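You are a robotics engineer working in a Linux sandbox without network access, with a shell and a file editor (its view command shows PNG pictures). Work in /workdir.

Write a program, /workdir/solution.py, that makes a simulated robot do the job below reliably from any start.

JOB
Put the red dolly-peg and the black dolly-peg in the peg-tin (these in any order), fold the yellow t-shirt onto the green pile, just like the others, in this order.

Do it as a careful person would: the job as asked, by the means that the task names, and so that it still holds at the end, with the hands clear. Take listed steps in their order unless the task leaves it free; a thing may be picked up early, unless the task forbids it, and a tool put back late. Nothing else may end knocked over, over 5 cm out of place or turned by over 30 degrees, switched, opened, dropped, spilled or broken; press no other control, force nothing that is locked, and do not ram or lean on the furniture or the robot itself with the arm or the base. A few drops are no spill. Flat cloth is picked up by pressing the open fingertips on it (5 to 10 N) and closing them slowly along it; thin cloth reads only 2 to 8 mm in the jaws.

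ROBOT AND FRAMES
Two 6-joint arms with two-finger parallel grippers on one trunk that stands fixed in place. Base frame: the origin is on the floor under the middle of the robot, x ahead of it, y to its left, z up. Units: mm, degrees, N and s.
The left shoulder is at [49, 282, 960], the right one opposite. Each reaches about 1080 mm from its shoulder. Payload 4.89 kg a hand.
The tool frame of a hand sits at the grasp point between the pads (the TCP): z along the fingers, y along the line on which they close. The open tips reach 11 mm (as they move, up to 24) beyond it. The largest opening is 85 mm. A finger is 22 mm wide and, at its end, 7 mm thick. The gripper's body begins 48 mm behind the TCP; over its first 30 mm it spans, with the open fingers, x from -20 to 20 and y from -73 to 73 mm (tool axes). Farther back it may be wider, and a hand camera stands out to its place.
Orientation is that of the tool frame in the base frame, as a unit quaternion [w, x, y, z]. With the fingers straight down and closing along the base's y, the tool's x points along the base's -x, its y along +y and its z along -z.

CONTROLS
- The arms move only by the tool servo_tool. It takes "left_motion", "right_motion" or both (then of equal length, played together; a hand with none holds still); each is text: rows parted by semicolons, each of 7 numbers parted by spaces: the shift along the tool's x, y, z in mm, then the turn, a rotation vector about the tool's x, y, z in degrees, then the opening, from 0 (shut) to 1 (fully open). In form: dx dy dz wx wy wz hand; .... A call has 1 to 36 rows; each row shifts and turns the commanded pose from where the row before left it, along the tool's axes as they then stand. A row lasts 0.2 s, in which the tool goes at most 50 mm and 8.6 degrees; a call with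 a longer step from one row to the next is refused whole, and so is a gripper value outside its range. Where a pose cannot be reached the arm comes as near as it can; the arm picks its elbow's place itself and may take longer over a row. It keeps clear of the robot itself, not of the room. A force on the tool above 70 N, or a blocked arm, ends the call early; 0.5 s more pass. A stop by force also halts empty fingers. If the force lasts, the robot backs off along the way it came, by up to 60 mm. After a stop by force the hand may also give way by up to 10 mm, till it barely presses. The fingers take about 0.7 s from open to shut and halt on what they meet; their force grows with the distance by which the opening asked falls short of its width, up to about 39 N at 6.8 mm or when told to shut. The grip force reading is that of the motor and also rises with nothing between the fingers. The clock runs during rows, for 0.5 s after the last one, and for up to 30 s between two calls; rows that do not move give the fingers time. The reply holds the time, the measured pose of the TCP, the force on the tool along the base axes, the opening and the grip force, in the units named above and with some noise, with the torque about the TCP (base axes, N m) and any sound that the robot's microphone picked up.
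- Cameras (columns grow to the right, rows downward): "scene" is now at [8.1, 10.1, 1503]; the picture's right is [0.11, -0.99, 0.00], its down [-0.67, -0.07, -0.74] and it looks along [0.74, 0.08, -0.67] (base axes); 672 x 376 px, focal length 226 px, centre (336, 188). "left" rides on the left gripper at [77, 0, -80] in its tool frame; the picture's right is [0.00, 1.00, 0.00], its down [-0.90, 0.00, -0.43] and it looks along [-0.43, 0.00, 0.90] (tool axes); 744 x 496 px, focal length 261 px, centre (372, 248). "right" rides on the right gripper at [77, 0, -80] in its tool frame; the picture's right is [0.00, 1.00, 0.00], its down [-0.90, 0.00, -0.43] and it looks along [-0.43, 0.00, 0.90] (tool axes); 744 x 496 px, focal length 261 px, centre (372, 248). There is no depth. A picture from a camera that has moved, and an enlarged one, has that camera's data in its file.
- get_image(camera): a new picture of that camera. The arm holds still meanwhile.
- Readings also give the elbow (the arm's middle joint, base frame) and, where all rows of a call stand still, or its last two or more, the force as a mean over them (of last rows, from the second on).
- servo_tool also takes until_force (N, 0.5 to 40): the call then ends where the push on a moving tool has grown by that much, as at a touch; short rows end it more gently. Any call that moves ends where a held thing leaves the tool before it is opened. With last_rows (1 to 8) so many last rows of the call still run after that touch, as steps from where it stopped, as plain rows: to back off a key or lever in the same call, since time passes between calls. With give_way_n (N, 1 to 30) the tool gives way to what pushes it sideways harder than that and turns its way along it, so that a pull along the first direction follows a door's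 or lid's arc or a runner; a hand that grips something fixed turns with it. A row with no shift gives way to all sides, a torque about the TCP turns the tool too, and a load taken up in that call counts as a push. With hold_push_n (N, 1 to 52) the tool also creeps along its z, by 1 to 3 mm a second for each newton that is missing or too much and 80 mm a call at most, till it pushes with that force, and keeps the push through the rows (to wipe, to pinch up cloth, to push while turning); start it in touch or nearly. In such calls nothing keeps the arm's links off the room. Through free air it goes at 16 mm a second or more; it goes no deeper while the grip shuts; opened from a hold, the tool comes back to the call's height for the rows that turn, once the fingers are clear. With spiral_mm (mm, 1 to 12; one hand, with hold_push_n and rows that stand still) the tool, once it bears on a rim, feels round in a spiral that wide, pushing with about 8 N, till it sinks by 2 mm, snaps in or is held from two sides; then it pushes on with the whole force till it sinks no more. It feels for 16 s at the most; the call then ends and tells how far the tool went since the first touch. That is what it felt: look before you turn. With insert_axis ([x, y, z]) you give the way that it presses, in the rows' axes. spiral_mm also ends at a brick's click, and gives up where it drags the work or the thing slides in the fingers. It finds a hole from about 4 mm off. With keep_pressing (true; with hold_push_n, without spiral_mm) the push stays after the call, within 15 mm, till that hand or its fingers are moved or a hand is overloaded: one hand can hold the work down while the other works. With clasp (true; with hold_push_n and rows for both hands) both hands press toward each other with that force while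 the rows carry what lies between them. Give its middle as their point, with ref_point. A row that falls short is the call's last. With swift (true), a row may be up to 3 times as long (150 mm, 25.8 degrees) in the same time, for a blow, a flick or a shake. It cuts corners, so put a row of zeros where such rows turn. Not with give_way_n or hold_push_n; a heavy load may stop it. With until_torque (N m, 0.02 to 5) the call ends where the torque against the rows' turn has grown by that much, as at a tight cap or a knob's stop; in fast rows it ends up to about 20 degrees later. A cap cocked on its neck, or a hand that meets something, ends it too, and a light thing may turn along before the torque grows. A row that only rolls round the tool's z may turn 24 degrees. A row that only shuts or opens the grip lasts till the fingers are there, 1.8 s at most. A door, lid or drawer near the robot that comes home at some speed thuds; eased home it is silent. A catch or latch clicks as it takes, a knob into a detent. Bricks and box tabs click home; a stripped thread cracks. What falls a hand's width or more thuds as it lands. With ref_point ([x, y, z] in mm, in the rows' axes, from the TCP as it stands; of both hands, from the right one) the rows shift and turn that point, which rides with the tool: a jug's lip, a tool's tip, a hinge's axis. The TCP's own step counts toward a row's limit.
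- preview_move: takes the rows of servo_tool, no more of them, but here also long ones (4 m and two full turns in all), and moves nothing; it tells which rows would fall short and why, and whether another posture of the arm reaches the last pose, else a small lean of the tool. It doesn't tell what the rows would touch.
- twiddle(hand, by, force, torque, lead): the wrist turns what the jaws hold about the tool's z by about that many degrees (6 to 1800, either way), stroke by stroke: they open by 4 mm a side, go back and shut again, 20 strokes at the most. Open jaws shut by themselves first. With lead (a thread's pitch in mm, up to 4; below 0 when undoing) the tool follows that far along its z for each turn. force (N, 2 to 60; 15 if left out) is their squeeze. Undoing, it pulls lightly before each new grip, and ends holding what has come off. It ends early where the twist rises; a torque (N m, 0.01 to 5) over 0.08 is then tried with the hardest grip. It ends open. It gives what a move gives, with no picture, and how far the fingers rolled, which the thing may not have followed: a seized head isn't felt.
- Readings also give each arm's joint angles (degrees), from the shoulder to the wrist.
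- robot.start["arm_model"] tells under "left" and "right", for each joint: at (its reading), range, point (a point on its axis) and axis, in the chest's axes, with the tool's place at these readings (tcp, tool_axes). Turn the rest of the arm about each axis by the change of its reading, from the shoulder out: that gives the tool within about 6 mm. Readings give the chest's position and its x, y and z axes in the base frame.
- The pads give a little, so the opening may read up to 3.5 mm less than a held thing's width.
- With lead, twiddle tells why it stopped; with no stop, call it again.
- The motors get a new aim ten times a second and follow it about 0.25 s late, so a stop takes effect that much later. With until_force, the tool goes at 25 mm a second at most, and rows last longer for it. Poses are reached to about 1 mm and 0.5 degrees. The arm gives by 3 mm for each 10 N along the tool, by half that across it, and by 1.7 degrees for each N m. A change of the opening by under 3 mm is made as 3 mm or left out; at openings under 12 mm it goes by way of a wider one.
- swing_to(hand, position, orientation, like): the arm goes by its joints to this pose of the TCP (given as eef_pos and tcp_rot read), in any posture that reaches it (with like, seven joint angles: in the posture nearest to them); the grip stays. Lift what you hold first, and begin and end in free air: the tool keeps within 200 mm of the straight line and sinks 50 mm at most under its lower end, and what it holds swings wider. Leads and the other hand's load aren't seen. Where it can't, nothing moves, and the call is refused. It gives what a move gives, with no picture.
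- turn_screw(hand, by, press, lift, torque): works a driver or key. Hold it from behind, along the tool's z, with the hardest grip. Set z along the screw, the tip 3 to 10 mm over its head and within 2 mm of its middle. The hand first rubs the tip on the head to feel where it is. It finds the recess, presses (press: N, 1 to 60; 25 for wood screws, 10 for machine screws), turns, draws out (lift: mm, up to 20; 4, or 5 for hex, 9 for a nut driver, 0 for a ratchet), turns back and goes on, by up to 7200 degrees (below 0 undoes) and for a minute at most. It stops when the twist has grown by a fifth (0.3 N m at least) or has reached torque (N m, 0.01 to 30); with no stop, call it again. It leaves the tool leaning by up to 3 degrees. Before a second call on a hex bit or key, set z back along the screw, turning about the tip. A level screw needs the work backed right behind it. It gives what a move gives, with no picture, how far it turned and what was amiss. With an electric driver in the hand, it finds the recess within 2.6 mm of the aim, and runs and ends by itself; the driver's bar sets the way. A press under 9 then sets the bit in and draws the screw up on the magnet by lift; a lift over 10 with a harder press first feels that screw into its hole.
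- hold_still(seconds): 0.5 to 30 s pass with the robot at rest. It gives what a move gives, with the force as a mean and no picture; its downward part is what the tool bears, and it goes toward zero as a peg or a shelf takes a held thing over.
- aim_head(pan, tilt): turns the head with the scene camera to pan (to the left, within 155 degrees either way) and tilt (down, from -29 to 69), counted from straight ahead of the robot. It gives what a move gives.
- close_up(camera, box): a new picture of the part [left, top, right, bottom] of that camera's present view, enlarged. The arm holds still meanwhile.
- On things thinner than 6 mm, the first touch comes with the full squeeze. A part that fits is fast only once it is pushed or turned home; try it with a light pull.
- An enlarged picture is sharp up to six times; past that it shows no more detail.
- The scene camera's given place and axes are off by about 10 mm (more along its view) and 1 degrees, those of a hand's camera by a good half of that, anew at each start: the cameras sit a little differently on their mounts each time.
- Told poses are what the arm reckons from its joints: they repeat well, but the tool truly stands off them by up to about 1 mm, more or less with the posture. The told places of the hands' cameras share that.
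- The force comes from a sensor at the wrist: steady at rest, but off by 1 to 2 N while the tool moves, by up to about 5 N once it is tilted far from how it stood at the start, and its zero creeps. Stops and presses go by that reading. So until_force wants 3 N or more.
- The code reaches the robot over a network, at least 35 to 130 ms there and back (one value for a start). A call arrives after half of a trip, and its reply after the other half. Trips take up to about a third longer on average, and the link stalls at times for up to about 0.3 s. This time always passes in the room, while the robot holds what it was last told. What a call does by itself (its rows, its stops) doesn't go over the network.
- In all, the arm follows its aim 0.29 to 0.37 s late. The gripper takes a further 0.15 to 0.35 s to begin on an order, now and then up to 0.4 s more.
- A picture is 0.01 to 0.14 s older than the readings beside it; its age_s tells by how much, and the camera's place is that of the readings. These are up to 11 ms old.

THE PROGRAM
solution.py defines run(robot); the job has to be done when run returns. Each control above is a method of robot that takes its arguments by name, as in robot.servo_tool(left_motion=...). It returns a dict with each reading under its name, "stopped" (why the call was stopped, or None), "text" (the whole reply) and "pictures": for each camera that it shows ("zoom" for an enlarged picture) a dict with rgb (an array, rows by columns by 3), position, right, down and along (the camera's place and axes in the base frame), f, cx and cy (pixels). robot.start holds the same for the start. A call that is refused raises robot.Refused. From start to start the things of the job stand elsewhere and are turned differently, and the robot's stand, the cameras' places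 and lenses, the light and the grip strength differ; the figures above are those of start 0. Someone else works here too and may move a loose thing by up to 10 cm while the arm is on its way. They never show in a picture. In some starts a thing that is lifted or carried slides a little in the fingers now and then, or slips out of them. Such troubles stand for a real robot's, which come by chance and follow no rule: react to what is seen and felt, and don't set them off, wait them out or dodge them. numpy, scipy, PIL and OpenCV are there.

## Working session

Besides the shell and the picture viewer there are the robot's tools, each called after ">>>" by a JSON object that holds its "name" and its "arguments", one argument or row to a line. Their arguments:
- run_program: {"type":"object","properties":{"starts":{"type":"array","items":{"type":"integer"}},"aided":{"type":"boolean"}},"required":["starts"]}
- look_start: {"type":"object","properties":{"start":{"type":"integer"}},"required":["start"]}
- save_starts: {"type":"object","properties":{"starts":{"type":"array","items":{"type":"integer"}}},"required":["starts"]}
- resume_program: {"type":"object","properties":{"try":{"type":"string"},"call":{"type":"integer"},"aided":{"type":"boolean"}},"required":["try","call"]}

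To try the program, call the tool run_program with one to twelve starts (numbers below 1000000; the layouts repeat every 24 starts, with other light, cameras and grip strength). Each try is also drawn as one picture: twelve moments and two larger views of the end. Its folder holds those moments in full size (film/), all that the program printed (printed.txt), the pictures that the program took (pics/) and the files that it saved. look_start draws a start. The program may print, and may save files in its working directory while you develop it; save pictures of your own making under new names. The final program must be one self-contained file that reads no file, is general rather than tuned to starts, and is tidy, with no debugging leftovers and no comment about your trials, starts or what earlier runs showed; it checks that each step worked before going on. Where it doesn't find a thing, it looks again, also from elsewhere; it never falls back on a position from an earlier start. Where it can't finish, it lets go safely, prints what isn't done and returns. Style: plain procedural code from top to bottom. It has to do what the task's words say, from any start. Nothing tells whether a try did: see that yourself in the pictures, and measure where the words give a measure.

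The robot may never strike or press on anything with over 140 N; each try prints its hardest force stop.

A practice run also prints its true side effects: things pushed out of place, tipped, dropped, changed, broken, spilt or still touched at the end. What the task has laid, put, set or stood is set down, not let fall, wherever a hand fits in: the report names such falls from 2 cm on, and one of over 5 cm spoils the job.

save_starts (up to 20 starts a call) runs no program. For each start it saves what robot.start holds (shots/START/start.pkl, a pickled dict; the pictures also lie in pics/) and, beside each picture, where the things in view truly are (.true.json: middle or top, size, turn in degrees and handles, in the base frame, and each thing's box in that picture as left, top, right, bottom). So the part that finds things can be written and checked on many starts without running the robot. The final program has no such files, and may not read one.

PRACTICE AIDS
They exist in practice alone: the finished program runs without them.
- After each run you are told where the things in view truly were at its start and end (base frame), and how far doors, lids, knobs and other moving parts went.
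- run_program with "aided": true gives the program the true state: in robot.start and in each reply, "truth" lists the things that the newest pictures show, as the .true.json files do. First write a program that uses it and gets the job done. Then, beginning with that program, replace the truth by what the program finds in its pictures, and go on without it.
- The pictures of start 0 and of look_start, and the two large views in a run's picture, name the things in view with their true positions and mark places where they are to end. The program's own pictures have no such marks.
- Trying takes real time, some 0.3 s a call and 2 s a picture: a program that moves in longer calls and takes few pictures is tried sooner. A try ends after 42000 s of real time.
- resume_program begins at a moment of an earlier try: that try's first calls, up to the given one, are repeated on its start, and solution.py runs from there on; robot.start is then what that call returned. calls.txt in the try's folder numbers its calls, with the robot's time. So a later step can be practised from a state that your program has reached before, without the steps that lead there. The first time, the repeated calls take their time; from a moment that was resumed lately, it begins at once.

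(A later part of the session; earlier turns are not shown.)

>>> {"name": "run_program", "arguments": {
  "starts": [0,9,19,22,23,10],
  "aided": true
}}

```text
start 0: the program ran to its end; ended at 222 s after 136 calls; force stops 0; side effects: none; picture: runs/015_start0/film.png
truly, at the start (base frame, mm): red dolly-peg middle [729.0, 54.0, 748.0], turned 180.0 degrees; peg tin top [1048.0, -340.0, 744.0], turned -94.0 degrees; black dolly-peg middle [738.0, -31.0, 748.0], turned 94.0 degrees; yellow harvest t-shirt middle [835.0, 323.0, 766.0], its own corners (two of the hem, then the upper outer ends) [[850.0, 312.0, 741.0], [835.0, 377.0, 741.0], [825.0, 418.0, 745.0], [876.0, 233.0, 741.0]], the middle of its top edge [869.0, 433.0, 741.0], 24% lying open; folded harvest t-shirt middle [765.0, -362.0, 771.0], turned -101.0 degrees; folded harvest t-shirt middle [763.0, -362.0, 750.0], turned -104.0 degrees
truly, at the end (base frame, mm): red dolly-peg middle [1074.0, -353.0, 752.0], turned 90.0 degrees; peg tin top [1048.0, -340.0, 744.0], turned -94.0 degrees; black dolly-peg middle [1053.0, -348.0, 752.0], turned 89.0 degrees; yellow harvest t-shirt middle [835.0, 323.0, 766.0], its own corners (two of the hem, then the upper outer ends) [[850.0, 312.0, 741.0], [835.0, 377.0, 741.0], [825.0, 418.0, 745.0], [876.0, 233.0, 741.0]], the middle of its top edge [869.0, 433.0, 741.0], 24% lying open
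True
True [-10.  14.  -2.]
real 833

start 9: the program ran to its end; ended at 250 s after 144 calls; force stops 0; side effects: none; picture: runs/015_start9/film.png
truly, at the start (base frame, mm): red dolly-peg middle [680.0, -178.0, 748.0], turned 165.0 degrees; peg tin top [1058.0, -562.0, 744.0], turned -74.0 degrees; black dolly-peg middle [800.0, -306.0, 748.0], turned 20.0 degrees; yellow harvest t-shirt middle [769.0, 73.0, 766.0], its own corners (two of the hem, then the upper outer ends) [[784.0, 61.0, 741.0], [769.0, 126.0, 741.0], [759.0, 167.0, 745.0], [810.0, -17.0, 741.0]], the middle of its top edge [803.0, 182.0, 741.0], 24% lying open
truly, at the end (base frame, mm): red dolly-peg middle [1073.0, -555.0, 752.0], turned -52.0 degrees; peg tin top [1058.0, -562.0, 744.0], turned -74.0 degrees; black dolly-peg middle [1069.0, -577.0, 752.0], turned -50.0 degrees; yellow harvest t-shirt middle [769.0, 73.0, 766.0], its own corners (two of the hem, then the upper outer ends) [[784.0, 61.0, 741.0], [769.0, 126.0, 741.0], [759.0, 167.0, 745.0], [810.0, -17.0, 741.0]], the middle of its top edge [803.0, 182.0, 741.0], 24% lying open
True
True [-10.  14.   2.]
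real 941

start 19: the program ran to its end; ended at 290 s after 172 calls; force stops 0; side effects: none; picture: runs/015_start19/film.png
truly, at the start (base frame, mm): red dolly-peg middle [722.0, 255.0, 748.0], turned -25.0 degrees; peg tin top [1030.0, -147.0, 744.0], turned -74.0 degrees; black dolly-peg middle [681.0, 389.0, 748.0], turned 162.0 degrees; yellow harvest t-shirt middle [817.0, 544.0, 766.0], its own corners (two of the hem, then the upper outer ends) [[835.0, 537.0, 741.0], [801.0, 595.0, 741.0], [780.0, 631.0, 745.0], [883.0, 470.0, 741.0]], the middle of its top edge [818.0, 659.0, 741.0], 24% lying open; folded harvest t-shirt middle [761.0, -195.0, 771.0], turned -82.0 degrees; folded harvest t-shirt middle [761.0, -187.0, 750.0], turned -85.0 degrees
truly, at the end (base frame, mm): red dolly-peg middle [1023.0, -151.0, 752.0], turned -76.0 degrees; peg tin top [1030.0, -147.0, 744.0], turned -74.0 degrees; black dolly-peg middle [1046.0, -142.0, 752.0], turned 104.0 degrees; yellow harvest t-shirt middle [817.0, 544.0, 766.0], its own corners (two of the hem, then the upper outer ends) [[835.0, 537.0, 741.0], [801.0, 595.0, 741.0], [780.0, 631.0, 745.0], [883.0, 470.0, 741.0]], the middle of its top edge [818.0, 659.0, 741.0], 24% lying open
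True
True [-11.  -1.   4.]
real 1094

start 22: the program ran to its end; ended at 261 s after 146 calls; force stops 0; side effects: none; picture: runs/015_start22/film.png
truly, at the start (base frame, mm): red dolly-peg middle [847.0, 186.0, 748.0], turned 1.0 degrees; peg tin top [1074.0, -191.0, 744.0], turned -95.0 degrees; black dolly-peg middle [707.0, 216.0, 748.0], turned 19.0 degrees; yellow harvest t-shirt middle [848.0, 424.0, 766.0], its own corners (two of the hem, then the upper outer ends) [[864.0, 414.0, 741.0], [840.0, 476.0, 741.0], [825.0, 516.0, 745.0], [900.0, 340.0, 741.0]], the middle of its top edge [867.0, 537.0, 741.0], 24% lying open
truly, at the end (base frame, mm): red dolly-peg middle [1092.0, -211.0, 752.0], turned -117.0 degrees; peg tin top [1074.0, -191.0, 744.0], turned -95.0 degrees; black dolly-peg middle [1082.0, -185.0, 752.0], turned 62.0 degrees; yellow harvest t-shirt middle [848.0, 424.0, 766.0], its own corners (two of the hem, then the upper outer ends) [[864.0, 414.0, 741.0], [840.0, 476.0, 741.0], [825.0, 516.0, 745.0], [900.0, 340.0, 741.0]], the middle of its top edge [867.0, 537.0, 741.0], 24% lying open
True
True [ -17.   -3. -362.]
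real 1030

start 23: the program ran to its end; ended at 194 s after 117 calls; force stops 0; side effects: none; picture: runs/015_start23/film.png
truly, at the start (base frame, mm): red dolly-peg middle [642.0, 248.0, 748.0], turned 137.0 degrees; peg tin top [1066.0, -192.0, 744.0], turned -56.0 degrees; black dolly-peg middle [741.0, 161.0, 748.0], turned 50.0 degrees; yellow harvest t-shirt middle [817.0, 475.0, 766.0], its own corners (two of the hem, then the upper outer ends) [[836.0, 472.0, 741.0], [790.0, 521.0, 741.0], [760.0, 551.0, 745.0], [898.0, 418.0, 741.0]], the middle of its top edge [790.0, 586.0, 741.0], 24% lying open; folded harvest t-shirt middle [780.0, -223.0, 771.0], turned -64.0 degrees; folded harvest t-shirt middle [776.0, -223.0, 750.0], turned -66.0 degrees
truly, at the end (base frame, mm): red dolly-peg middle [1084.0, -176.0, 752.0], turned -38.0 degrees; peg tin top [1066.0, -192.0, 744.0], turned -56.0 degrees; black dolly-peg middle [1074.0, -197.0, 752.0], turned -35.0 degrees; yellow harvest t-shirt middle [817.0, 475.0, 766.0], its own corners (two of the hem, then the upper outer ends) [[836.0, 472.0, 741.0], [790.0, 521.0, 741.0], [760.0, 551.0, 745.0], [898.0, 418.0, 741.0]], the middle of its top edge [790.0, 586.0, 741.0], 24% lying open
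True
True [-12.  13.   7.]
real 745

start 10: the program ran to its end; ended at 236 s after 138 calls; force stops 0; side effects: none; picture: runs/015_start10/film.png
truly, at the start (base frame, mm): red dolly-peg middle [708.0, 195.0, 748.0], turned 50.0 degrees; peg tin top [1075.0, -369.0, 744.0], turned -120.0 degrees; black dolly-peg middle [697.0, -20.0, 748.0], turned 132.0 degrees; yellow harvest t-shirt middle [888.0, 307.0, 766.0], its own corners (two of the hem, then the upper outer ends) [[905.0, 300.0, 741.0], [874.0, 359.0, 741.0], [853.0, 396.0, 745.0], [951.0, 231.0, 741.0]], the middle of its top edge [892.0, 422.0, 741.0], 24% lying open; folded harvest t-shirt middle [784.0, -365.0, 771.0], turned -120.0 degrees; folded harvest t-shirt middle [782.0, -357.0, 750.0], turned -122.0 degrees
truly, at the end (base frame, mm): red dolly-peg middle [1075.0, -391.0, 752.0], turned 34.0 degrees; peg tin top [1075.0, -369.0, 744.0], turned -120.0 degrees; black dolly-peg middle [1059.0, -373.0, 752.0], turned -141.0 degrees; yellow harvest t-shirt middle [888.0, 307.0, 766.0], its own corners (two of the hem, then the upper outer ends) [[905.0, 300.0, 741.0], [874.0, 359.0, 741.0], [853.0, 396.0, 745.0], [951.0, 231.0, 741.0]], the middle of its top edge [892.0, 422.0, 741.0], 24% lying open
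True
True [ 2.  9. -1.]
real 893
```

```bash
cd /workdir; for k in 0 19; do sed -n '/== room/,$p' runs/015_start$k/log.txt | grep -v get_image | cut -c1-250; echo; done
```

```text
   == room
#68 t=94.6 real 8 rows 11 {'swift': True} l [670.8, -152.2, 1129.5] F[0.1, -0.4, 1.0] w85.1 g0 r [730.4, -506.6, 1130.3] F[-0.6, 0.3, 0.9] w85.1 g0 
   pile [757.2, -358.3, -11.7, 216.8, 179.7, 39.7] [([765.0, -362.0, 771.0], -101.0), ([763.0, -362.0, 750.0], -104.0)]
   push 1.0 right 22.0 1 [-0.2, -76.7] 0.0 11.5 -18.3
#71 t=98.6 real 9 rows 11 {'swift': True} l [538.9, 609.2, 1129.9] F[-0.4, -0.2, 0.9] w85.1 g0 r [764.9, -231.6, 864.3] F[-0.8, 0.9, 0.9] w85.1 g0 
#72 t=102.9 real 15 rows 14  r [765.9, -304.5, 864.8] F[-0.6, 1.1, 1.2] w85.1 g0 
#73 t=106.3 real 9 rows 12 {'swift': True} l [633.8, -184.0, 1130.7] F[-0.2, 0.0, 0.2] w85.1 g0 r [730.7, -584.4, 1130.7] F[0.5, 0.4, 1.1] w85.1 g0 
   pile [753.2, -426.2, -11.0, 217.8, 178.9, 39.7] [([762.0, -429.0, 771.0], -102.0), ([760.0, -430.0, 750.0], -105.0)]
   == fetch
#76 t=107.6 real 3 rows 1  l [640.2, -183.3, 1130.6] F[-0.1, -0.7, 1.1] w85.1 g0 r [731.2, -576.0, 1130.8] F[0.1, -0.2, 0.8] w85.1 g0 
   pile [753.7, -426.2, -11.6, 216.8, 178.9, 39.7] [([762.0, -429.0, 771.0], -102.0), ([760.0, -430.0, 750.0], -105.0)]
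   push 1.0 right 22.0 1 [-13.7, 151.2] 0.6 16.5 -27.0
#79 t=111.8 real 11 rows 12 {'swift': True} l [539.9, 610.1, 1129.9] F[-1.0, -1.0, 0.7] w85.1 g0 r [755.4, -555.5, 864.9] F[0.4, -0.5, 0.9] w85.1 g0 
#80 t=115.9 real 17 rows 17  r [742.6, -407.2, 864.9] F[1.0, -0.2, 0.3] w85.1 g0 
#81 t=119.6 real 13 rows 11 {'swift': True} l [707.0, -105.4, 1130.4] F[-0.5, 0.2, 1.4] w85.1 g0 r [730.5, -424.8, 1130.5] F[-0.1, -0.2, 0.8] w85.1 g0 
   pile [742.6, -287.1, -7.6, 217.0, 178.6, 39.7] [([750.0, -289.0, 771.0], -98.0), ([749.0, -296.0, 750.0], -100.0)]
   cage -172.4 -120 -7.6 [8, 31, 20, 20]
#84 t=121.6 real 7 rows 5 {'swift': True} l [604.3, -213.8, 874.6] F[-0.2, -0.9, 0.4] w0.0 g21 r [884.1, -360.0, 877.3] F[-0.3, 0.3, 1.2] w0.0 g30 
#85 t=127.7 real 36 rows 27  l [868.1, -193.9, 882.2] F[0.5, -1.4, 0.0] w0.0 g21 r [606.3, -377.2, 876.3] F[0.9, -0.2, 0.2] w0.0 g30 
#86 t=130.3 real 8 rows 10 {'swift': True} l [706.5, -117.4, 1130.2] F[0.0, -0.2, 0.4] w85.1 g0 r [730.6, -436.8, 1131.0] F[-0.3, 0.1, 0.1] w85.1 g0 
   pile [743.0, -288.3, -123.0, 210.7, 179.1, 39.7] [([742.0, -289.0, 771.0], 147.0), ([746.0, -287.0, 750.0], 146.0)]
   cage -57.0 -57.0 -33.0 [20, 21, 20, 20]
#89 t=133.6 real 11 rows 11 {'swift': True} l [670.9, -156.7, 875.8] F[-0.2, -0.9, 0.8] w0.0 g28 r [816.6, -418.6, 876.6] F[0.7, 1.0, 0.7] w0.0 g31 
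#90 t=137.9 real 25 rows 18  l [813.7, -152.3, 876.2] F[0.0, -0.9, 0.2] w0.0 g28 r [673.3, -423.7, 876.4] F[1.2, 0.2, 0.7] w0.0 g32 
#91 t=140.1 real 10 rows 8 {'swift': True} l [707.5, -119.1, 1129.7] F[0.1, -0.8, 0.4] w85.1 g0 r [730.3, -437.1, 1130.1] F[-0.7, 0.0, 0.4] w85.1 g0 
   pile [739.6, -286.0, -173.1, 213.7, 178.6, 39.7] [([740.0, -286.0, 771.0], 96.0), ([737.0, -290.0, 750.0], 95.0)]
   == transfer
#94 t=142.9 real 8 rows 9 {'swift': True} l [547.2, 69.4, 874.0] F[1.5, 0.0, 1.3] w85.1 g0 r [546.7, -69.4, 873.9] F[-1.2, -1.9, 0.7] w85.1 g0 
#95 t=145.2 real 8 rows 8  l [586.0, 68.8, 732.9] F[0.8, -0.1, -0.4] w85.1 g0 r [585.7, -68.8, 733.1] F[-0.6, -1.8, 1.1] w85.1 g0 
#96 t=148.1 real 8 rows 11  l [559.5, 75.5, 749.4] F[2.4, 0.2, 0.5] w0.0 g30 r [559.3, -75.6, 749.1] F[-1.0, -1.7, 1.1] w0.0 g32 
   joints [26.6, 66.7, 0.0, 120.0, 256.3, 101.8, -85.9] [26.4, 66.8, 0.0, 120.1, 256.5, 101.4, -85.8]
#97 close_up scene {'centre': [835, 323, 766], 'top_z': 813, 'own_corners': [[850, 312, 741], [835, 377, 741], [825, 418, 745], [876, 233, 741]], 'lies_open': 0.24, 'neck': [869, 433, 741]}
#99 t=151.1 real 10 rows 11  l [631.1, 75.3, 1015.1] F[2.2, -0.1, 0.1] w0.0 g30 r [630.6, -75.6, 1014.4] F[-1.6, -1.6, 0.6] w0.0 g32 
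#100 close_up scene {'centre': [835, 323, 766], 'top_z': 813, 'own_corners': [[850, 312, 741], [835, 377, 741], [825, 418, 745], [876, 233, 741]], 'lies_open': 0.24, 'neck': [869, 433, 741]}
   hangs (np.float64(169.69538423948484), np.False_)
#101 close_up scene {'centre': [835, 323, 766], 'top_z': 813, 'own_corners': [[850, 312, 741], [835, 377, 741], [825, 418, 745], [876, 233, 741]], 'lies_open': 0.24, 'neck': [869, 433, 741]}
#103 t=158.1 real 29 rows 30  l [569.0, -230.9, 881.0] F[1.5, -0.2, 0.4] w22.1 g0 r [586.9, -380.0, 882.1] F[-0.8, -1.3, 0.6] w22.1 g0 
   joints [54.2, 60.0, 0.0, 79.3, 201.4, 133.5, -69.9] [-32.5, 43.8, 0.0, 144.8, 247.2, 41.0, -114.9]
   == home
#104 t=161.6 real 13 rows 10 {'swift': True} l [706.9, -116.9, 1129.8] F[-0.7, -0.5, 0.3] w85.1 g0 r [730.1, -435.7, 1130.3] F[-0.4, -0.4, 0.6] w85.1 g0 
   pile [739.9, -286.7, -173.3, 213.6, 179.3, 39.7] [([740.0, -286.0, 771.0], 96.0), ([737.0, -290.0, 750.0], 95.0)]
   cage 161.7 50 -83.3 [20, 20, 8, 8]
#107 t=165.8 real 11 rows 8 {'swift': True} l [653.4, -163.4, 875.1] F[0.4, -0.8, -0.7] w0.0 g31 r [826.6, -405.1, 875.2] F[-0.2, -0.1, 0.4] w0.0 g32 
#108 t=169.7 real 19 rows 17  l [588.4, -273.7, 844.7] F[-0.6, -1.6, -0.7] w0.0 g32 r [888.8, -298.1, 862.7] F[0.3, 0.4, 0.2] w0.0 g31  | left hand out of reach, approached as far as the arm can: row 16 (row 16: the arm would meet the other arm; shor
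#109 t=173.6 real 11 rows 12 {'swift': True} l [707.5, -118.1, 1131.3] F[-0.1, -0.5, 0.0] w85.1 g0 r [728.7, -437.6, 1128.3] F[-0.6, 0.2, 0.7] w85.1 g0 
   pile [741.7, -291.1, -128.5, 211.2, 178.7, 39.7] [([741.0, -292.0, 771.0], 141.0), ([743.0, -289.0, 750.0], 140.0)]
   cage 116.9 90 -128.5 [20, 20, 20, 20]
#112 t=177.2 real 10 rows 10 {'swift': True} l [790.5, -137.8, 878.9] F[0.2, -1.1, 0.8] w0.0 g27 r [692.0, -442.0, 874.5] F[0.0, -0.2, 0.8] w0.0 g31 
#113 t=182.3 real 27 rows 22  l [589.9, -238.9, 876.6] F[0.4, -0.5, -0.3] w0.0 g27 r [893.5, -343.2, 876.2] F[0.8, 0.8, 0.4] w0.0 g31 
#114 t=185.2 real 9 rows 11 {'swift': True} l [699.2, -115.8, 1131.0] F[0.4, 0.0, 0.6] w84.8 g0 r [728.9, -443.1, 1128.9] F[0.3, 0.0, 0.7] w84.8 g0 
   pile [740.6, -284.8, -45.7, 211.6, 178.7, 39.7] [([744.0, -288.0, 771.0], -136.0), ([739.0, -290.0, 750.0], -137.0)]
   cage 34.1 34.1 -135.7 [20, 20, 20, 20]
#117 t=188.3 real 9 rows 10 {'swift': True} l [784.5, -139.6, 879.3] F[0.3, -1.1, 0.9] w0.0 g32 r [695.3, -428.4, 874.9] F[1.1, 0.1, 0.2] w0.0 g30 
#118 t=192.0 real 15 rows 15  l [699.2, -137.1, 877.0] F[0.1, -1.0, 0.6] w0.0 g31 r [782.6, -432.3, 875.2] F[1.0, 0.5, -0.1] w0.0 g30 
#119 t=194.3 real 8 rows 8 {'swift': True} l [707.2, -116.5, 1130.6] F[0.4, -0.3, 1.0] w85.1 g0 r [729.1, -436.8, 1128.8] F[-0.4, 0.7, 0.7] w85.1 g0 
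   pile [743.5, -278.5, -16.3, 212.5, 177.8, 39.7] [([749.0, -280.0, 771.0], -107.0), ([748.0, -285.0, 750.0], -108.0)]
#122 t=195.4 real 3 rows 1  l [706.8, -110.5, 1131.2] F[-0.2, -1.5, -0.7] w85.1 g0 r [729.0, -430.6, 1128.8] F[-0.3, -0.2, 1.6] w85.1 g0 
   pile [743.7, -277.6, -16.7, 213.2, 177.4, 39.7] [([749.0, -280.0, 771.0], -107.0), ([748.0, -285.0, 750.0], -108.0)]
   push 1.0 right 22.0 1 [13.4, -80.8] 5.1 23.6 -44.6
#125 t=198.8 real 10 rows 11 {'swift': True} l [539.3, 608.7, 1135.0] F[0.5, 0.0, 0.6] w85.1 g0 r [737.4, -144.9, 864.1] F[-0.4, -0.1, 1.5] w85.1 g0 
#126 t=202.2 real 13 rows 14  r [739.2, -224.1, 863.8] F[-0.9, 0.8, 0.6] w85.1 g0 
#127 t=205.6 real 11 rows 12 {'swift': True} l [671.9, -154.9, 1130.7] F[0.3, -0.1, 0.1] w85.1 g0 r [728.6, -510.9, 1128.4] F[0.1, -0.5, 0.5] w85.1 g0 
   pile [747.0, -342.0, -12.7, 213.5, 177.8, 39.7] [([752.0, -344.0, 771.0], -104.0), ([752.0, -353.0, 750.0], -105.0)]
   push 1.0 right 22.0 1 [10.1, -16.3] 1.0 26.0 -44.7
#130 t=209.7 real 11 rows 11 {'swift': True} l [539.3, 609.3, 1135.2] F[-0.1, 0.1, 0.3] w85.1 g0 r [730.6, -211.3, 864.2] F[-1.4, 0.6, 1.3] w85.1 g0 
#131 t=213.6 real 11 rows 12  r [733.6, -225.3, 863.4] F[-0.1, 0.6, 1.6] w85.1 g0 
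#132 t=217.5 real 13 rows 12 {'swift': True} l [672.0, -156.2, 1131.0] F[-0.4, -0.8, 0.3] w85.1 g0 r [729.0, -509.9, 1128.1] F[-0.6, 0.4, 0.7] w85.1 g0 
   pile [747.6, -344.0, -13.2, 213.9, 177.3, 39.7] [([752.0, -346.0, 771.0], -104.0), ([753.0, -354.0, 750.0], -105.0)]
#135 t=221.6 real 11 rows 11 {'swift': True} l [539.5, 608.8, 1135.1] F[-0.2, -0.5, 1.2] w85.1 g0 r [539.0, -612.4, 1127.1] F[-0.3, 0.5, 0.9] w85.1 g0 
#136 close_up scene {'centre': [835, 323, 766], 'top_z': 813, 'own_corners': [[850, 312, 741], [835, 377, 741], [825, 418, 745], [876, 233, 741]], 'lies_open': 0.24, 'neck': [869, 433, 741]}

   == room
#104 t=158.2 real 7 rows 10 {'swift': True} l [725.7, -44.1, 1130.4] F[-0.1, -0.1, 0.1] w85.1 g0 r [730.1, -341.8, 1131.3] F[0.2, -0.4, 0.2] w85.1 g0 
   pile [752.9, -195.3, 7.7, 218.5, 178.2, 39.7] [([761.0, -196.0, 771.0], -82.0), ([761.0, -188.0, 750.0], -85.0)]
   push 1.0 right 22.0 1 [-2.5, -169.7] 0.4 -8.8 13.5
#107 t=162.2 real 8 rows 10 {'swift': True} l [539.4, 610.3, 1130.6] F[-0.2, -0.2, -0.2] w85.1 g0 r [749.0, -67.7, 863.9] F[0.0, -0.8, 0.2] w85.1 g0 
#108 t=166.5 real 16 rows 18  r [745.4, -234.7, 865.2] F[0.4, -0.4, 0.3] w85.1 g0 
#109 t=170.4 real 10 rows 12 {'swift': True} l [661.1, -152.2, 1130.9] F[-0.2, -0.5, -0.2] w85.1 g0 r [730.3, -513.2, 1132.4] F[0.2, 0.4, 0.1] w85.1 g0 
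   pile [753.4, -354.0, 9.0, 219.8, 177.1, 39.7] [([763.0, -354.0, 771.0], -82.0), ([763.0, -347.0, 750.0], -84.0)]
   == fetch
#112 t=171.7 real 4 rows 1  l [667.1, -148.8, 1131.0] F[-0.5, -0.4, -0.3] w85.1 g0 r [730.5, -502.3, 1132.3] F[0.5, -0.8, 0.3] w85.1 g0 
   pile [754.2, -353.6, 8.3, 219.5, 177.8, 39.7] [([763.0, -354.0, 771.0], -82.0), ([763.0, -347.0, 750.0], -84.0)]
   push 1.0 right 22.0 1 [-14.2, 128.6] 0.7 -2.3 2.9
#115 t=175.8 real 10 rows 11 {'swift': True} l [539.1, 610.3, 1130.7] F[-0.1, -0.5, 0.0] w85.1 g0 r [769.9, -477.8, 866.0] F[-0.2, -0.2, 0.8] w85.1 g0 
#116 t=179.7 real 13 rows 16  r [757.6, -351.8, 865.1] F[0.5, -0.3, 0.0] w85.1 g0 
#117 t=183.5 real 12 rows 11 {'swift': True} l [726.6, -75.5, 1130.4] F[-0.3, -0.4, 0.2] w85.1 g0 r [729.6, -371.8, 1130.9] F[0.3, -0.3, 0.3] w85.1 g0 
   pile [738.8, -235.8, 11.8, 218.8, 178.0, 39.7] [([745.0, -235.0, 771.0], -79.0), ([745.0, -230.0, 750.0], -80.0)]
   cage 168.2 50 -78.2 [8, 8, 8, 8]
#120 t=188.7 real 15 rows 8 {'swift': True} l [637.9, -130.0, 875.2] F[-0.3, -0.2, 0.3] w0.0 g24 r [836.4, -340.0, 875.9] F[0.1, -0.1, 0.5] w0.0 g26 
#121 t=193.7 real 20 rows 17  l [588.6, -241.1, 875.4] F[0.1, -0.1, 0.2] w0.0 g24 r [884.0, -228.5, 876.0] F[0.6, -0.4, 0.3] w0.0 g26 
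#122 t=196.8 real 8 rows 11 {'swift': True} l [726.3, -85.6, 1130.1] F[-0.2, -0.6, 0.2] w85.1 g0 r [729.8, -384.3, 1131.9] F[0.3, -0.3, 0.2] w85.1 g0 
   pile [737.5, -226.1, 58.7, 211.6, 177.7, 39.7] [([740.0, -224.0, 771.0], -32.0), ([736.0, -228.0, 750.0], -32.0)]
   cage 121.3 90 -121.3 [20, 20, 20, 20]
#125 t=200.1 real 9 rows 9 {'swift': True} l [763.9, -74.5, 876.5] F[0.0, -0.2, 0.2] w0.0 g25 r [707.9, -376.9, 877.5] F[0.5, -0.3, 0.6] w0.0 g24 
#126 t=205.2 real 26 rows 22  l [579.7, -194.9, 876.5] F[-0.5, -0.4, -0.2] w0.0 g25 r [889.2, -255.9, 879.1] F[0.2, -0.6, 0.3] w0.0 g24 
#127 t=208.1 real 9 rows 11 {'swift': True} l [725.7, -75.4, 1129.8] F[-0.2, -0.2, 0.0] w85.1 g0 r [729.7, -374.8, 1131.5] F[0.8, -0.4, 0.0] w84.7 g0 
   pile [736.8, -225.4, 144.4, 212.5, 178.2, 39.7] [([737.0, -224.0, 771.0], 54.0), ([739.0, -225.0, 750.0], 52.0)]
   cage 35.6 35.6 -125.6 [20, 20, 20, 20]
#130 t=211.1 real 7 rows 9 {'swift': True} l [750.5, -79.1, 876.4] F[-0.2, -0.5, 0.3] w0.0 g26 r [719.2, -370.0, 877.9] F[0.7, 0.0, 0.5] w0.0 g26 
#131 t=214.8 real 15 rows 15  l [662.0, -93.6, 876.9] F[-0.4, -0.5, -0.5] w0.0 g26 r [807.6, -355.3, 877.7] F[0.3, -0.2, 0.5] w0.0 g26 
#132 t=217.2 real 7 rows 8 {'swift': True} l [725.8, -75.5, 1130.2] F[0.0, -0.4, 0.1] w85.1 g0 r [729.7, -374.0, 1132.2] F[0.3, -0.5, 0.0] w85.1 g0 
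   pile [733.9, -229.6, 179.2, 212.9, 178.7, 39.7] [([734.0, -229.0, 771.0], 89.0), ([732.0, -225.0, 750.0], 87.0)]
   == transfer
#135 t=220.9 real 10 rows 9 {'swift': True} l [544.4, 119.4, 873.9] F[0.7, -1.1, 1.0] w85.1 g0 r [546.6, -18.9, 874.1] F[0.1, -1.3, 0.6] w85.1 g0 
#136 t=224.1 real 10 rows 8  l [582.5, 119.5, 733.9] F[0.2, -1.3, 0.6] w85.1 g0 r [583.5, -18.3, 733.7] F[-0.5, -0.8, -0.2] w85.1 g0 
#137 t=226.9 real 10 rows 11  l [556.2, 125.4, 749.6] F[0.5, -0.9, 1.2] w0.0 g26 r [557.3, -25.2, 749.6] F[0.2, -0.6, 0.5] w0.0 g25 
   joints [19.3, 67.8, 0.0, 125.2, 262.9, 94.9, -88.3] [32.9, 66.2, 0.0, 115.0, 250.1, 107.5, -83.4]
#138 close_up scene {'centre': [817, 544, 766], 'top_z': 813, 'own_corners': [[835, 537, 741], [801, 595, 741], [780, 631, 745], [883, 470, 741]], 'lies_open': 0.24, 'neck': [818, 659, 741]}
#140 t=230.1 real 12 rows 11  l [627.9, 126.3, 1015.9] F[0.2, -1.0, 0.9] w0.0 g26 r [629.4, -24.7, 1015.3] F[0.8, -0.7, -0.4] w0.0 g26 
#141 close_up scene {'centre': [817, 544, 766], 'top_z': 813, 'own_corners': [[835, 537, 741], [801, 595, 741], [780, 631, 745], [883, 470, 741]], 'lies_open': 0.24, 'neck': [818, 659, 741]}
   hangs (np.float64(183.99884405162254), np.False_)
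#142 close_up scene {'centre': [817, 544, 766], 'top_z': 813, 'own_corners': [[835, 537, 741], [801, 595, 741], [780, 631, 745], [883, 470, 741]], 'lies_open': 0.24, 'neck': [818, 659, 741]}
#144 t=238.0 real 30 rows 30  l [568.7, -152.1, 882.7] F[0.6, -1.1, 0.4] w21.8 g0 r [569.4, -301.1, 883.0] F[-0.1, -0.5, 0.0] w21.8 g0 
   joints [47.5, 53.2, 0.0, 97.2, 217.1, 120.3, -77.7] [-14.1, 45.6, 0.0, 145.9, 259.2, 64.2, -100.3]
   == home
#145 t=240.5 real 9 rows 9 {'swift': True} l [726.1, -78.9, 1131.4] F[-0.4, -0.7, 0.0] w85.1 g0 r [730.5, -377.6, 1131.1] F[0.1, -0.1, 0.3] w85.1 g0 
   pile [733.4, -229.0, 180.0, 213.1, 178.0, 39.7] [([734.0, -229.0, 771.0], 89.0), ([732.0, -225.0, 750.0], 87.0)]
   cage -172.2 -120 -0.0 [20, 24, 8, 8]
#148 t=243.6 real 11 rows 5 {'swift': True} l [584.4, -174.9, 876.4] F[0.3, -0.4, 0.7] w0.0 g25 r [873.9, -282.7, 876.7] F[0.3, -0.2, 0.4] w0.0 g26 
#149 t=250.4 real 42 rows 26  l [847.5, -124.3, 880.9] F[0.1, -0.2, 0.0] w0.0 g25 r [614.3, -326.1, 875.3] F[0.7, -0.3, 0.3] w0.0 g25 
#150 t=253.1 real 8 rows 10 {'swift': True} l [726.9, -78.3, 1130.3] F[-0.1, -0.3, 0.0] w85.1 g0 r [729.8, -377.2, 1130.7] F[0.4, -0.7, 0.1] w84.7 g0 
   pile [729.0, -232.0, 61.3, 211.0, 178.4, 39.7] [([731.0, -230.0, 771.0], -29.0), ([731.0, -230.0, 750.0], -30.0)]
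   cage -53.5 -53.5 -28.7 [20, 20, 20, 20]
#153 t=256.5 real 12 rows 11 {'swift': True} l [647.4, -108.8, 876.4] F[0.3, -0.6, 1.0] w0.0 g23 r [808.0, -354.3, 877.2] F[0.0, -0.4, 0.0] w0.0 g22 
#154 t=260.9 real 21 rows 18  l [778.0, -92.2, 875.9] F[0.1, -0.7, 0.1] w0.0 g23 r [676.8, -370.8, 877.3] F[0.2, 0.2, 0.3] w0.0 g22 
#155 t=263.3 real 9 rows 8 {'swift': True} l [726.5, -81.4, 1130.3] F[-0.3, -0.6, 0.3] w85.1 g0 r [730.1, -379.7, 1131.3] F[0.1, 0.2, 0.0] w84.7 g0 
   pile [728.7, -231.7, 12.7, 214.7, 177.8, 39.7] [([733.0, -232.0, 771.0], -78.0), ([738.0, -228.0, 750.0], -80.0)]
#158 t=264.6 real 3 rows 1  l [726.7, -81.4, 1130.3] F[-0.3, -0.4, -0.2] w85.1 g0 r [730.1, -379.8, 1131.3] F[0.2, 0.0, 0.1] w85.1 g0 
   pile [728.9, -231.5, 12.5, 214.8, 177.0, 39.7] [([733.0, -232.0, 771.0], -78.0), ([738.0, -228.0, 750.0], -80.0)]
   push 1.0 right 22.0 1 [24.0, 36.2] -4.8 -26.0 45.4
#161 t=268.7 real 11 rows 11 {'swift': True} l [536.4, 610.5, 1129.9] F[-0.4, -0.7, 0.1] w85.1 g0 r [711.9, -363.2, 864.8] F[0.1, -0.1, 1.3] w84.7 g0 
#162 t=272.9 real 11 rows 13  r [712.7, -324.2, 864.7] F[-0.1, -0.6, 0.5] w84.7 g0 
#163 t=276.7 real 16 rows 11 {'swift': True} l [727.0, -40.1, 1131.2] F[-0.2, -0.5, -0.1] w85.1 g0 r [729.9, -339.6, 1130.6] F[0.7, -0.1, 0.0] w85.1 g0 
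   pile [727.1, -202.3, 12.5, 213.6, 177.5, 39.7] [([731.0, -203.0, 771.0], -78.0), ([737.0, -198.0, 750.0], -80.0)]
   push 1.0 right 22.0 1 [25.9, 7.0] -4.5 4.8 24.2
#166 t=280.6 real 12 rows 10 {'swift': True} l [537.1, 609.9, 1130.6] F[-0.2, -0.1, -0.1] w85.1 g0 r [580.8, -209.7, 863.8] F[0.7, -0.3, 0.3] w84.7 g0 
#167 t=283.7 real 11 rows 12  r [604.1, -191.4, 863.9] F[0.4, -0.1, -0.3] w85.1 g0 
#168 t=286.6 real 7 rows 11 {'swift': True} l [726.4, -45.9, 1130.7] F[-0.2, -0.4, 0.1] w84.7 g0 r [729.8, -343.1, 1130.7] F[0.4, -0.4, 0.0] w85.1 g0 
   pile [741.7, -195.9, 11.3, 213.8, 177.9, 39.7] [([746.0, -196.0, 771.0], -79.0), ([752.0, -191.0, 750.0], -81.0)]
#171 t=289.9 real 9 rows 10 {'swift': True} l [536.9, 609.5, 1130.7] F[0.1, -0.3, 0.0] w85.1 g0 r [540.2, -608.5, 1131.9] F[0.6, 0.2, -0.3] w85.1 g0 
#172 close_up scene {'centre': [817, 544, 766], 'top_z': 813, 'own_corners': [[835, 537, 741], [801, 595, 741], [780, 631, 745], [883, 470, 741]], 'lies_open': 0.24, 'neck': [818, 659, 741]}
```

```bash
cd /workdir && for k in 9 22 23 10; do sed -n '/== room/,$p' runs/015_start$k/log.txt | grep "^   \|short\|stop" | cut -c1-200; echo; done
```

```text
   == room
   == fetch
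   pile [819.5, -710.1, -11.9, 224.1, 183.7, 37.3] [([826.0, -713.0, 771.0], -102.0), ([825.0, -713.0, 750.0], -104.0)]
   push 1.0 right 10.0 1 [-79.5, 415.1] -0.3 22.9 -38.7
   pile [761.9, -312.9, -8.7, 219.7, 180.9, 37.3] [([768.0, -315.0, 771.0], -99.0), ([766.0, -320.0, 750.0], -101.0)]
   push 1.0 right 10.0 -1 [-21.9, 17.9] -3.5 -26.0 28.4
   pile [744.6, -310.8, -6.4, 217.3, 181.1, 37.3] [([749.0, -313.0, 771.0], -97.0), ([750.0, -318.0, 750.0], -98.0)]
   cage -173.6 -120 -6.4 [8, 35, 20, 20]
   pile [745.2, -317.1, -110.7, 213.4, 180.1, 37.3] [([743.0, -318.0, 771.0], 159.0), ([746.0, -318.0, 750.0], 157.0)]
   cage -69.3 -69.3 -20.7 [20, 24, 20, 20]
   pile [742.9, -315.2, -169.0, 216.0, 181.2, 37.3] [([742.0, -315.0, 771.0], 100.0), ([740.0, -321.0, 750.0], 99.0)]
   cage -11.0 -11.0 -79.0 [20, 23, 20, 20]
   pile [743.5, -315.0, -170.7, 215.9, 181.2, 37.3] [([742.0, -314.0, 771.0], 99.0), ([739.0, -320.0, 750.0], 98.0)]
   cage -9.3 -9.3 -80.7 [20, 24, 20, 20]
   pile [741.7, -313.6, -170.8, 214.9, 181.1, 37.3] [([741.0, -314.0, 771.0], 98.0), ([739.0, -319.0, 750.0], 97.0)]
   cage -9.2 -9.2 -80.8 [20, 23, 20, 20]
   pile [742.8, -314.0, -172.3, 215.4, 181.5, 37.3] [([741.0, -313.0, 771.0], 97.0), ([739.0, -318.0, 750.0], 96.0)]
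   == transfer
   joints [29.4, 66.4, 0.0, 118.2, 253.6, 104.3, -84.4] [23.7, 66.9, 0.0, 122.2, 258.5, 98.9, -86.6]
   hangs (np.float64(236.38227976220878), np.False_)
   joints [55.8, 62.9, 0.0, 72.3, 195.9, 135.7, -68.0] [-37.1, 43.1, 0.0, 144.1, 241.7, 36.6, -119.4]
   == home
   pile [742.0, -313.4, -171.9, 215.5, 181.3, 37.3] [([741.0, -313.0, 771.0], 97.0), ([739.0, -318.0, 750.0], 96.0)]
   cage 160.0 40 -81.9 [20, 20, 20, 20]
#111 t=187.2 real 14 rows 16  l [588.9, -276.6, 828.5] F[-1.5, -0.1, 1.4] w0.0 g18 r [893.1, -352.5, 837.5] F[0.1, 0.8, -0.3] w0.0 g18  | left hand out of reach, approached as far as the arm can: row 
   pile [744.9, -315.1, -141.3, 214.4, 180.7, 37.3] [([743.0, -316.0, 771.0], 128.0), ([745.0, -312.0, 750.0], 127.0)]
   cage 129.5 100 -141.3 [25, 20, 20, 20]
   pile [748.8, -313.3, -58.5, 213.3, 179.6, 37.3] [([749.0, -316.0, 771.0], -149.0), ([744.0, -318.0, 750.0], -149.0)]
   cage 46.6 46.6 -148.5 [23, 20, 20, 20]
   pile [754.8, -309.2, -21.8, 214.2, 180.3, 37.3] [([758.0, -311.0, 771.0], -112.0), ([757.0, -312.0, 750.0], -112.0)]
   cage 9.9 9.9 -111.8 [20, 20, 20, 20]
   pile [755.6, -307.2, -19.6, 214.1, 180.1, 37.3] [([759.0, -309.0, 771.0], -110.0), ([758.0, -311.0, 750.0], -110.0)]
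   pile [755.9, -307.2, -19.9, 214.3, 180.1, 37.3] [([759.0, -309.0, 771.0], -110.0), ([758.0, -311.0, 750.0], -110.0)]
   push 1.0 right 22.0 1 [63.6, -402.9] 8.0 24.9 -44.5
   pile [790.2, -686.2, -14.8, 217.2, 184.5, 37.3] [([794.0, -688.0, 771.0], -105.0), ([793.0, -697.0, 750.0], -105.0)]
   push 1.0 right 22.0 1 [29.3, -23.9] 2.9 -25.8 30.2
   pile [809.9, -695.6, -10.3, 218.7, 192.0, 37.3] [([815.0, -695.0, 771.0], -99.0), ([815.0, -707.0, 750.0], -100.0)]

   == room
   pile [850.5, -238.6, -7.9, 220.4, 177.9, 39.6] [([861.0, -241.0, 771.0], -97.0), ([860.0, -244.0, 750.0], -100.0)]
   push 1.0 right 10.0 1 [-22.5, -196.4] -0.2 1.4 -2.1
   pile [826.8, -426.7, -7.6, 218.6, 178.7, 39.6] [([839.0, -428.0, 771.0], -98.0), ([837.0, -432.0, 750.0], -101.0)]
   == fetch
   pile [827.3, -425.9, -8.8, 216.6, 179.7, 39.6] [([839.0, -428.0, 771.0], -98.0), ([837.0, -432.0, 750.0], -101.0)]
   push 1.0 right 22.0 1 [-39.3, 150.9] 1.1 22.8 -38.8
   pile [799.5, -287.8, -4.8, 217.4, 178.7, 39.6] [([808.0, -289.0, 771.0], -95.0), ([807.0, -292.0, 750.0], -97.0)]
   cage -175.2 -110 -4.8 [8, 36, 10, 20]
   pile [797.8, -289.9, -110.9, 211.5, 180.0, 39.6] [([799.0, -291.0, 771.0], 159.0), ([801.0, -291.0, 750.0], 159.0)]
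   cage -69.1 -69.1 -20.9 [20, 30, 20, 20]
   pile [793.6, -287.2, -175.1, 213.5, 178.9, 39.6] [([795.0, -286.0, 771.0], 94.0), ([793.0, -291.0, 750.0], 95.0)]
   == transfer
   joints [24.2, 66.1, 0.0, 115.2, 251.0, 99.6, -86.1] [23.7, 66.4, 0.0, 114.8, 251.1, 99.3, -86.6]
   hangs (np.float64(183.8370194245291), np.False_)
   joints [50.1, 61.5, 0.0, 75.1, 200.7, 128.0, -73.0] [-26.2, 43.6, 0.0, 136.7, 243.1, 48.5, -108.8]
   == home
   pile [793.4, -286.6, -174.5, 213.1, 178.1, 39.6] [([795.0, -286.0, 771.0], 94.0), ([793.0, -291.0, 750.0], 95.0)]
   cage 166.6 -120 5.5 [8, 34, 10, 20]
   pile [794.2, -300.0, -295.2, 212.1, 177.1, 39.6] [([797.0, -297.0, 771.0], -27.0), ([801.0, -292.0, 750.0], -25.0)]
   cage -72.6 -72.6 -25.2 [20, 36, 20, 20]
   pile [789.3, -298.7, -363.6, 213.3, 178.7, 39.6] [([796.0, -300.0, 771.0], -95.0), ([812.0, -293.0, 750.0], -88.0)]
   pile [789.8, -299.3, -363.0, 214.8, 179.3, 39.6] [([796.0, -300.0, 771.0], -95.0), ([812.0, -293.0, 750.0], -88.0)]
   push 1.0 right 22.0 1 [60.7, 60.8] -4.8 -26.0 45.4
   pile [815.5, -235.9, -363.6, 214.0, 177.7, 39.6] [([822.0, -236.0, 771.0], -94.0), ([834.0, -233.0, 750.0], -86.0)]
   push 1.0 right 22.0 1 [35.1, -2.7] -4.2 1.3 21.6
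   pile [832.5, -241.8, -369.0, 213.7, 177.9, 39.6] [([839.0, -243.0, 771.0], -100.0), ([849.0, -245.0, 750.0], -92.0)]
   push 1.0 right 22.0 1 [18.0, 3.2] 1.2 18.5 -27.0
   pile [833.8, -241.8, -369.5, 213.3, 177.3, 39.6] [([841.0, -243.0, 771.0], -100.0), ([850.0, -246.0, 750.0], -92.0)]

   == room
   pile [773.4, -225.0, 26.0, 215.4, 178.6, 39.6] [([780.0, -223.0, 771.0], -64.0), ([776.0, -223.0, 750.0], -66.0)]
   push 1.0 right 22.0 1 [-1.8, -210.0] -0.8 -26.0 44.1
   pile [779.0, -425.1, 25.9, 219.5, 177.3, 39.6] [([786.0, -421.0, 771.0], -65.0), ([784.0, -423.0, 750.0], -68.0)]
   == fetch
   pile [778.7, -424.7, 24.8, 217.8, 177.0, 39.6] [([786.0, -421.0, 771.0], -65.0), ([784.0, -423.0, 750.0], -68.0)]
   push 1.0 right 22.0 1 [-38.7, 219.7] 1.1 -15.4 23.7
   pile [735.8, -219.1, 29.7, 215.6, 177.6, 39.6] [([740.0, -216.0, 771.0], -61.0), ([736.0, -221.0, 750.0], -63.0)]
   cage 150.3 120 -150.3 [19, 20, 20, 20]
   pile [739.5, -217.0, 142.7, 212.6, 178.3, 39.6] [([739.0, -214.0, 771.0], 52.0), ([738.0, -219.0, 750.0], 50.0)]
   cage 37.3 37.3 -127.3 [20, 20, 20, 20]
   pile [736.1, -215.7, 176.9, 214.1, 178.5, 39.6] [([735.0, -214.0, 771.0], 86.0), ([732.0, -213.0, 750.0], 84.0)]
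   == transfer
   joints [15.9, 68.3, 0.0, 126.7, 265.0, 91.8, -89.2] [35.0, 66.4, 0.0, 112.3, 247.5, 109.4, -82.5]
   hangs (np.float64(202.27882427069096), np.False_)
   joints [44.7, 52.2, 0.0, 100.5, 220.2, 115.9, -79.8] [-7.8, 46.0, 0.0, 144.6, 259.8, 72.3, -96.6]
   == home
   pile [735.9, -215.8, 176.5, 214.0, 178.4, 39.6] [([735.0, -214.0, 771.0], 86.0), ([732.0, -213.0, 750.0], 84.0)]
   cage -150.6 -120 -3.5 [20, 25, 20, 20]
   pile [734.3, -218.3, 62.7, 210.5, 177.2, 39.6] [([736.0, -215.0, 771.0], -28.0), ([731.0, -212.0, 750.0], -30.0)]
   cage -36.7 -36.7 -27.3 [20, 20, 20, 20]
   pile [737.9, -220.4, 31.4, 211.6, 178.8, 39.6] [([742.0, -218.0, 771.0], -59.0), ([743.0, -219.0, 750.0], -60.0)]
   pile [738.3, -220.6, 32.1, 212.2, 177.2, 39.6] [([742.0, -218.0, 771.0], -59.0), ([743.0, -219.0, 750.0], -60.0)]
   push 1.0 right 22.0 1 [35.1, -4.4] -5.9 -26.0 26.6
   pile [761.3, -212.5, 32.6, 214.2, 176.5, 39.6] [([764.0, -210.0, 771.0], -59.0), ([766.0, -210.0, 750.0], -60.0)]

   == room
   pile [778.9, -361.4, -29.8, 214.1, 178.2, 39.5] [([784.0, -365.0, 771.0], -120.0), ([782.0, -357.0, 750.0], -122.0)]
   push 1.0 right 22.0 1 [-0.5, -73.6] -2.7 26.0 -38.4
   pile [767.5, -421.6, -32.3, 212.3, 178.4, 39.5] [([772.0, -425.0, 771.0], -122.0), ([770.0, -418.0, 750.0], -125.0)]
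   == fetch
   pile [767.3, -421.5, -31.7, 212.8, 177.9, 39.5] [([772.0, -425.0, 771.0], -122.0), ([770.0, -418.0, 750.0], -125.0)]
   push 1.0 right 22.0 1 [-27.3, 166.5] -0.5 26.0 -42.9
   pile [778.9, -270.5, -30.7, 216.3, 178.2, 39.5] [([784.0, -274.0, 771.0], -121.0), ([781.0, -268.0, 750.0], -125.0)]
   push 1.0 right 10.0 1 [-38.9, 15.5] -1.5 9.8 -11.1
   pile [744.4, -258.3, -31.1, 211.8, 177.3, 39.5] [([747.0, -260.0, 771.0], -122.0), ([748.0, -256.0, 750.0], -125.0)]
   cage -148.9 -110 -31.1 [8, 33, 20, 20]
   pile [737.9, -255.2, -135.1, 212.5, 178.2, 39.5] [([738.0, -254.0, 771.0], 134.0), ([743.0, -260.0, 750.0], 130.0)]
   cage -44.9 -44.9 -45.1 [20, 20, 20, 20]
   pile [738.2, -250.9, -174.0, 213.0, 178.3, 39.5] [([738.0, -249.0, 771.0], 96.0), ([732.0, -257.0, 750.0], 95.0)]
   == transfer
   joints [23.7, 67.2, 0.0, 122.5, 259.5, 98.8, -86.8] [29.0, 66.1, 0.0, 118.4, 253.8, 104.1, -84.6]
   hangs (np.float64(150.0), np.False_)
   joints [52.3, 56.6, 0.0, 87.4, 206.9, 130.9, -71.4] [-25.8, 43.8, 0.0, 145.2, 251.0, 47.6, -109.8]
   == home
   pile [738.4, -251.4, -174.2, 213.8, 179.0, 39.5] [([738.0, -249.0, 771.0], 96.0), ([732.0, -257.0, 750.0], 95.0)]
   cage 144.4 50 -84.2 [20, 20, 8, 8]
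   pile [736.9, -252.3, -130.1, 211.0, 177.9, 39.5] [([736.0, -252.0, 771.0], 139.0), ([739.0, -253.0, 750.0], 138.0)]
   cage 100.3 100.3 -130.1 [20, 20, 20, 20]
#120 t=203.5 real 21 rows 23  l [590.8, -230.9, 773.3] F[-0.5, -0.4, -0.3] w0.0 g19 r [890.8, -280.3, 787.3] F[-0.6, 1.2, -1.6] w0.0 g20  | left hand out of reach, approached as far as the arm can: ro
   pile [734.3, -248.2, -36.9, 212.7, 177.2, 39.5] [([737.0, -250.0, 771.0], -128.0), ([735.0, -248.0, 750.0], -129.0)]
   pile [734.1, -248.0, -36.9, 211.3, 178.0, 39.5] [([737.0, -250.0, 771.0], -128.0), ([735.0, -248.0, 750.0], -129.0)]
   push 1.0 right 22.0 1 [44.8, -113.3] 7.1 -26.0 27.0
   pile [794.0, -331.6, -27.3, 212.1, 177.6, 39.5] [([798.0, -334.0, 771.0], -117.0), ([798.0, -331.0, 750.0], -118.0)]
   push 1.0 right 22.0 1 [-15.2, -29.8] -2.5 1.5 7.8
   pile [780.8, -352.6, -30.5, 212.6, 177.1, 39.5] [([784.0, -354.0, 771.0], -121.0), ([784.0, -352.0, 750.0], -122.0)]
```

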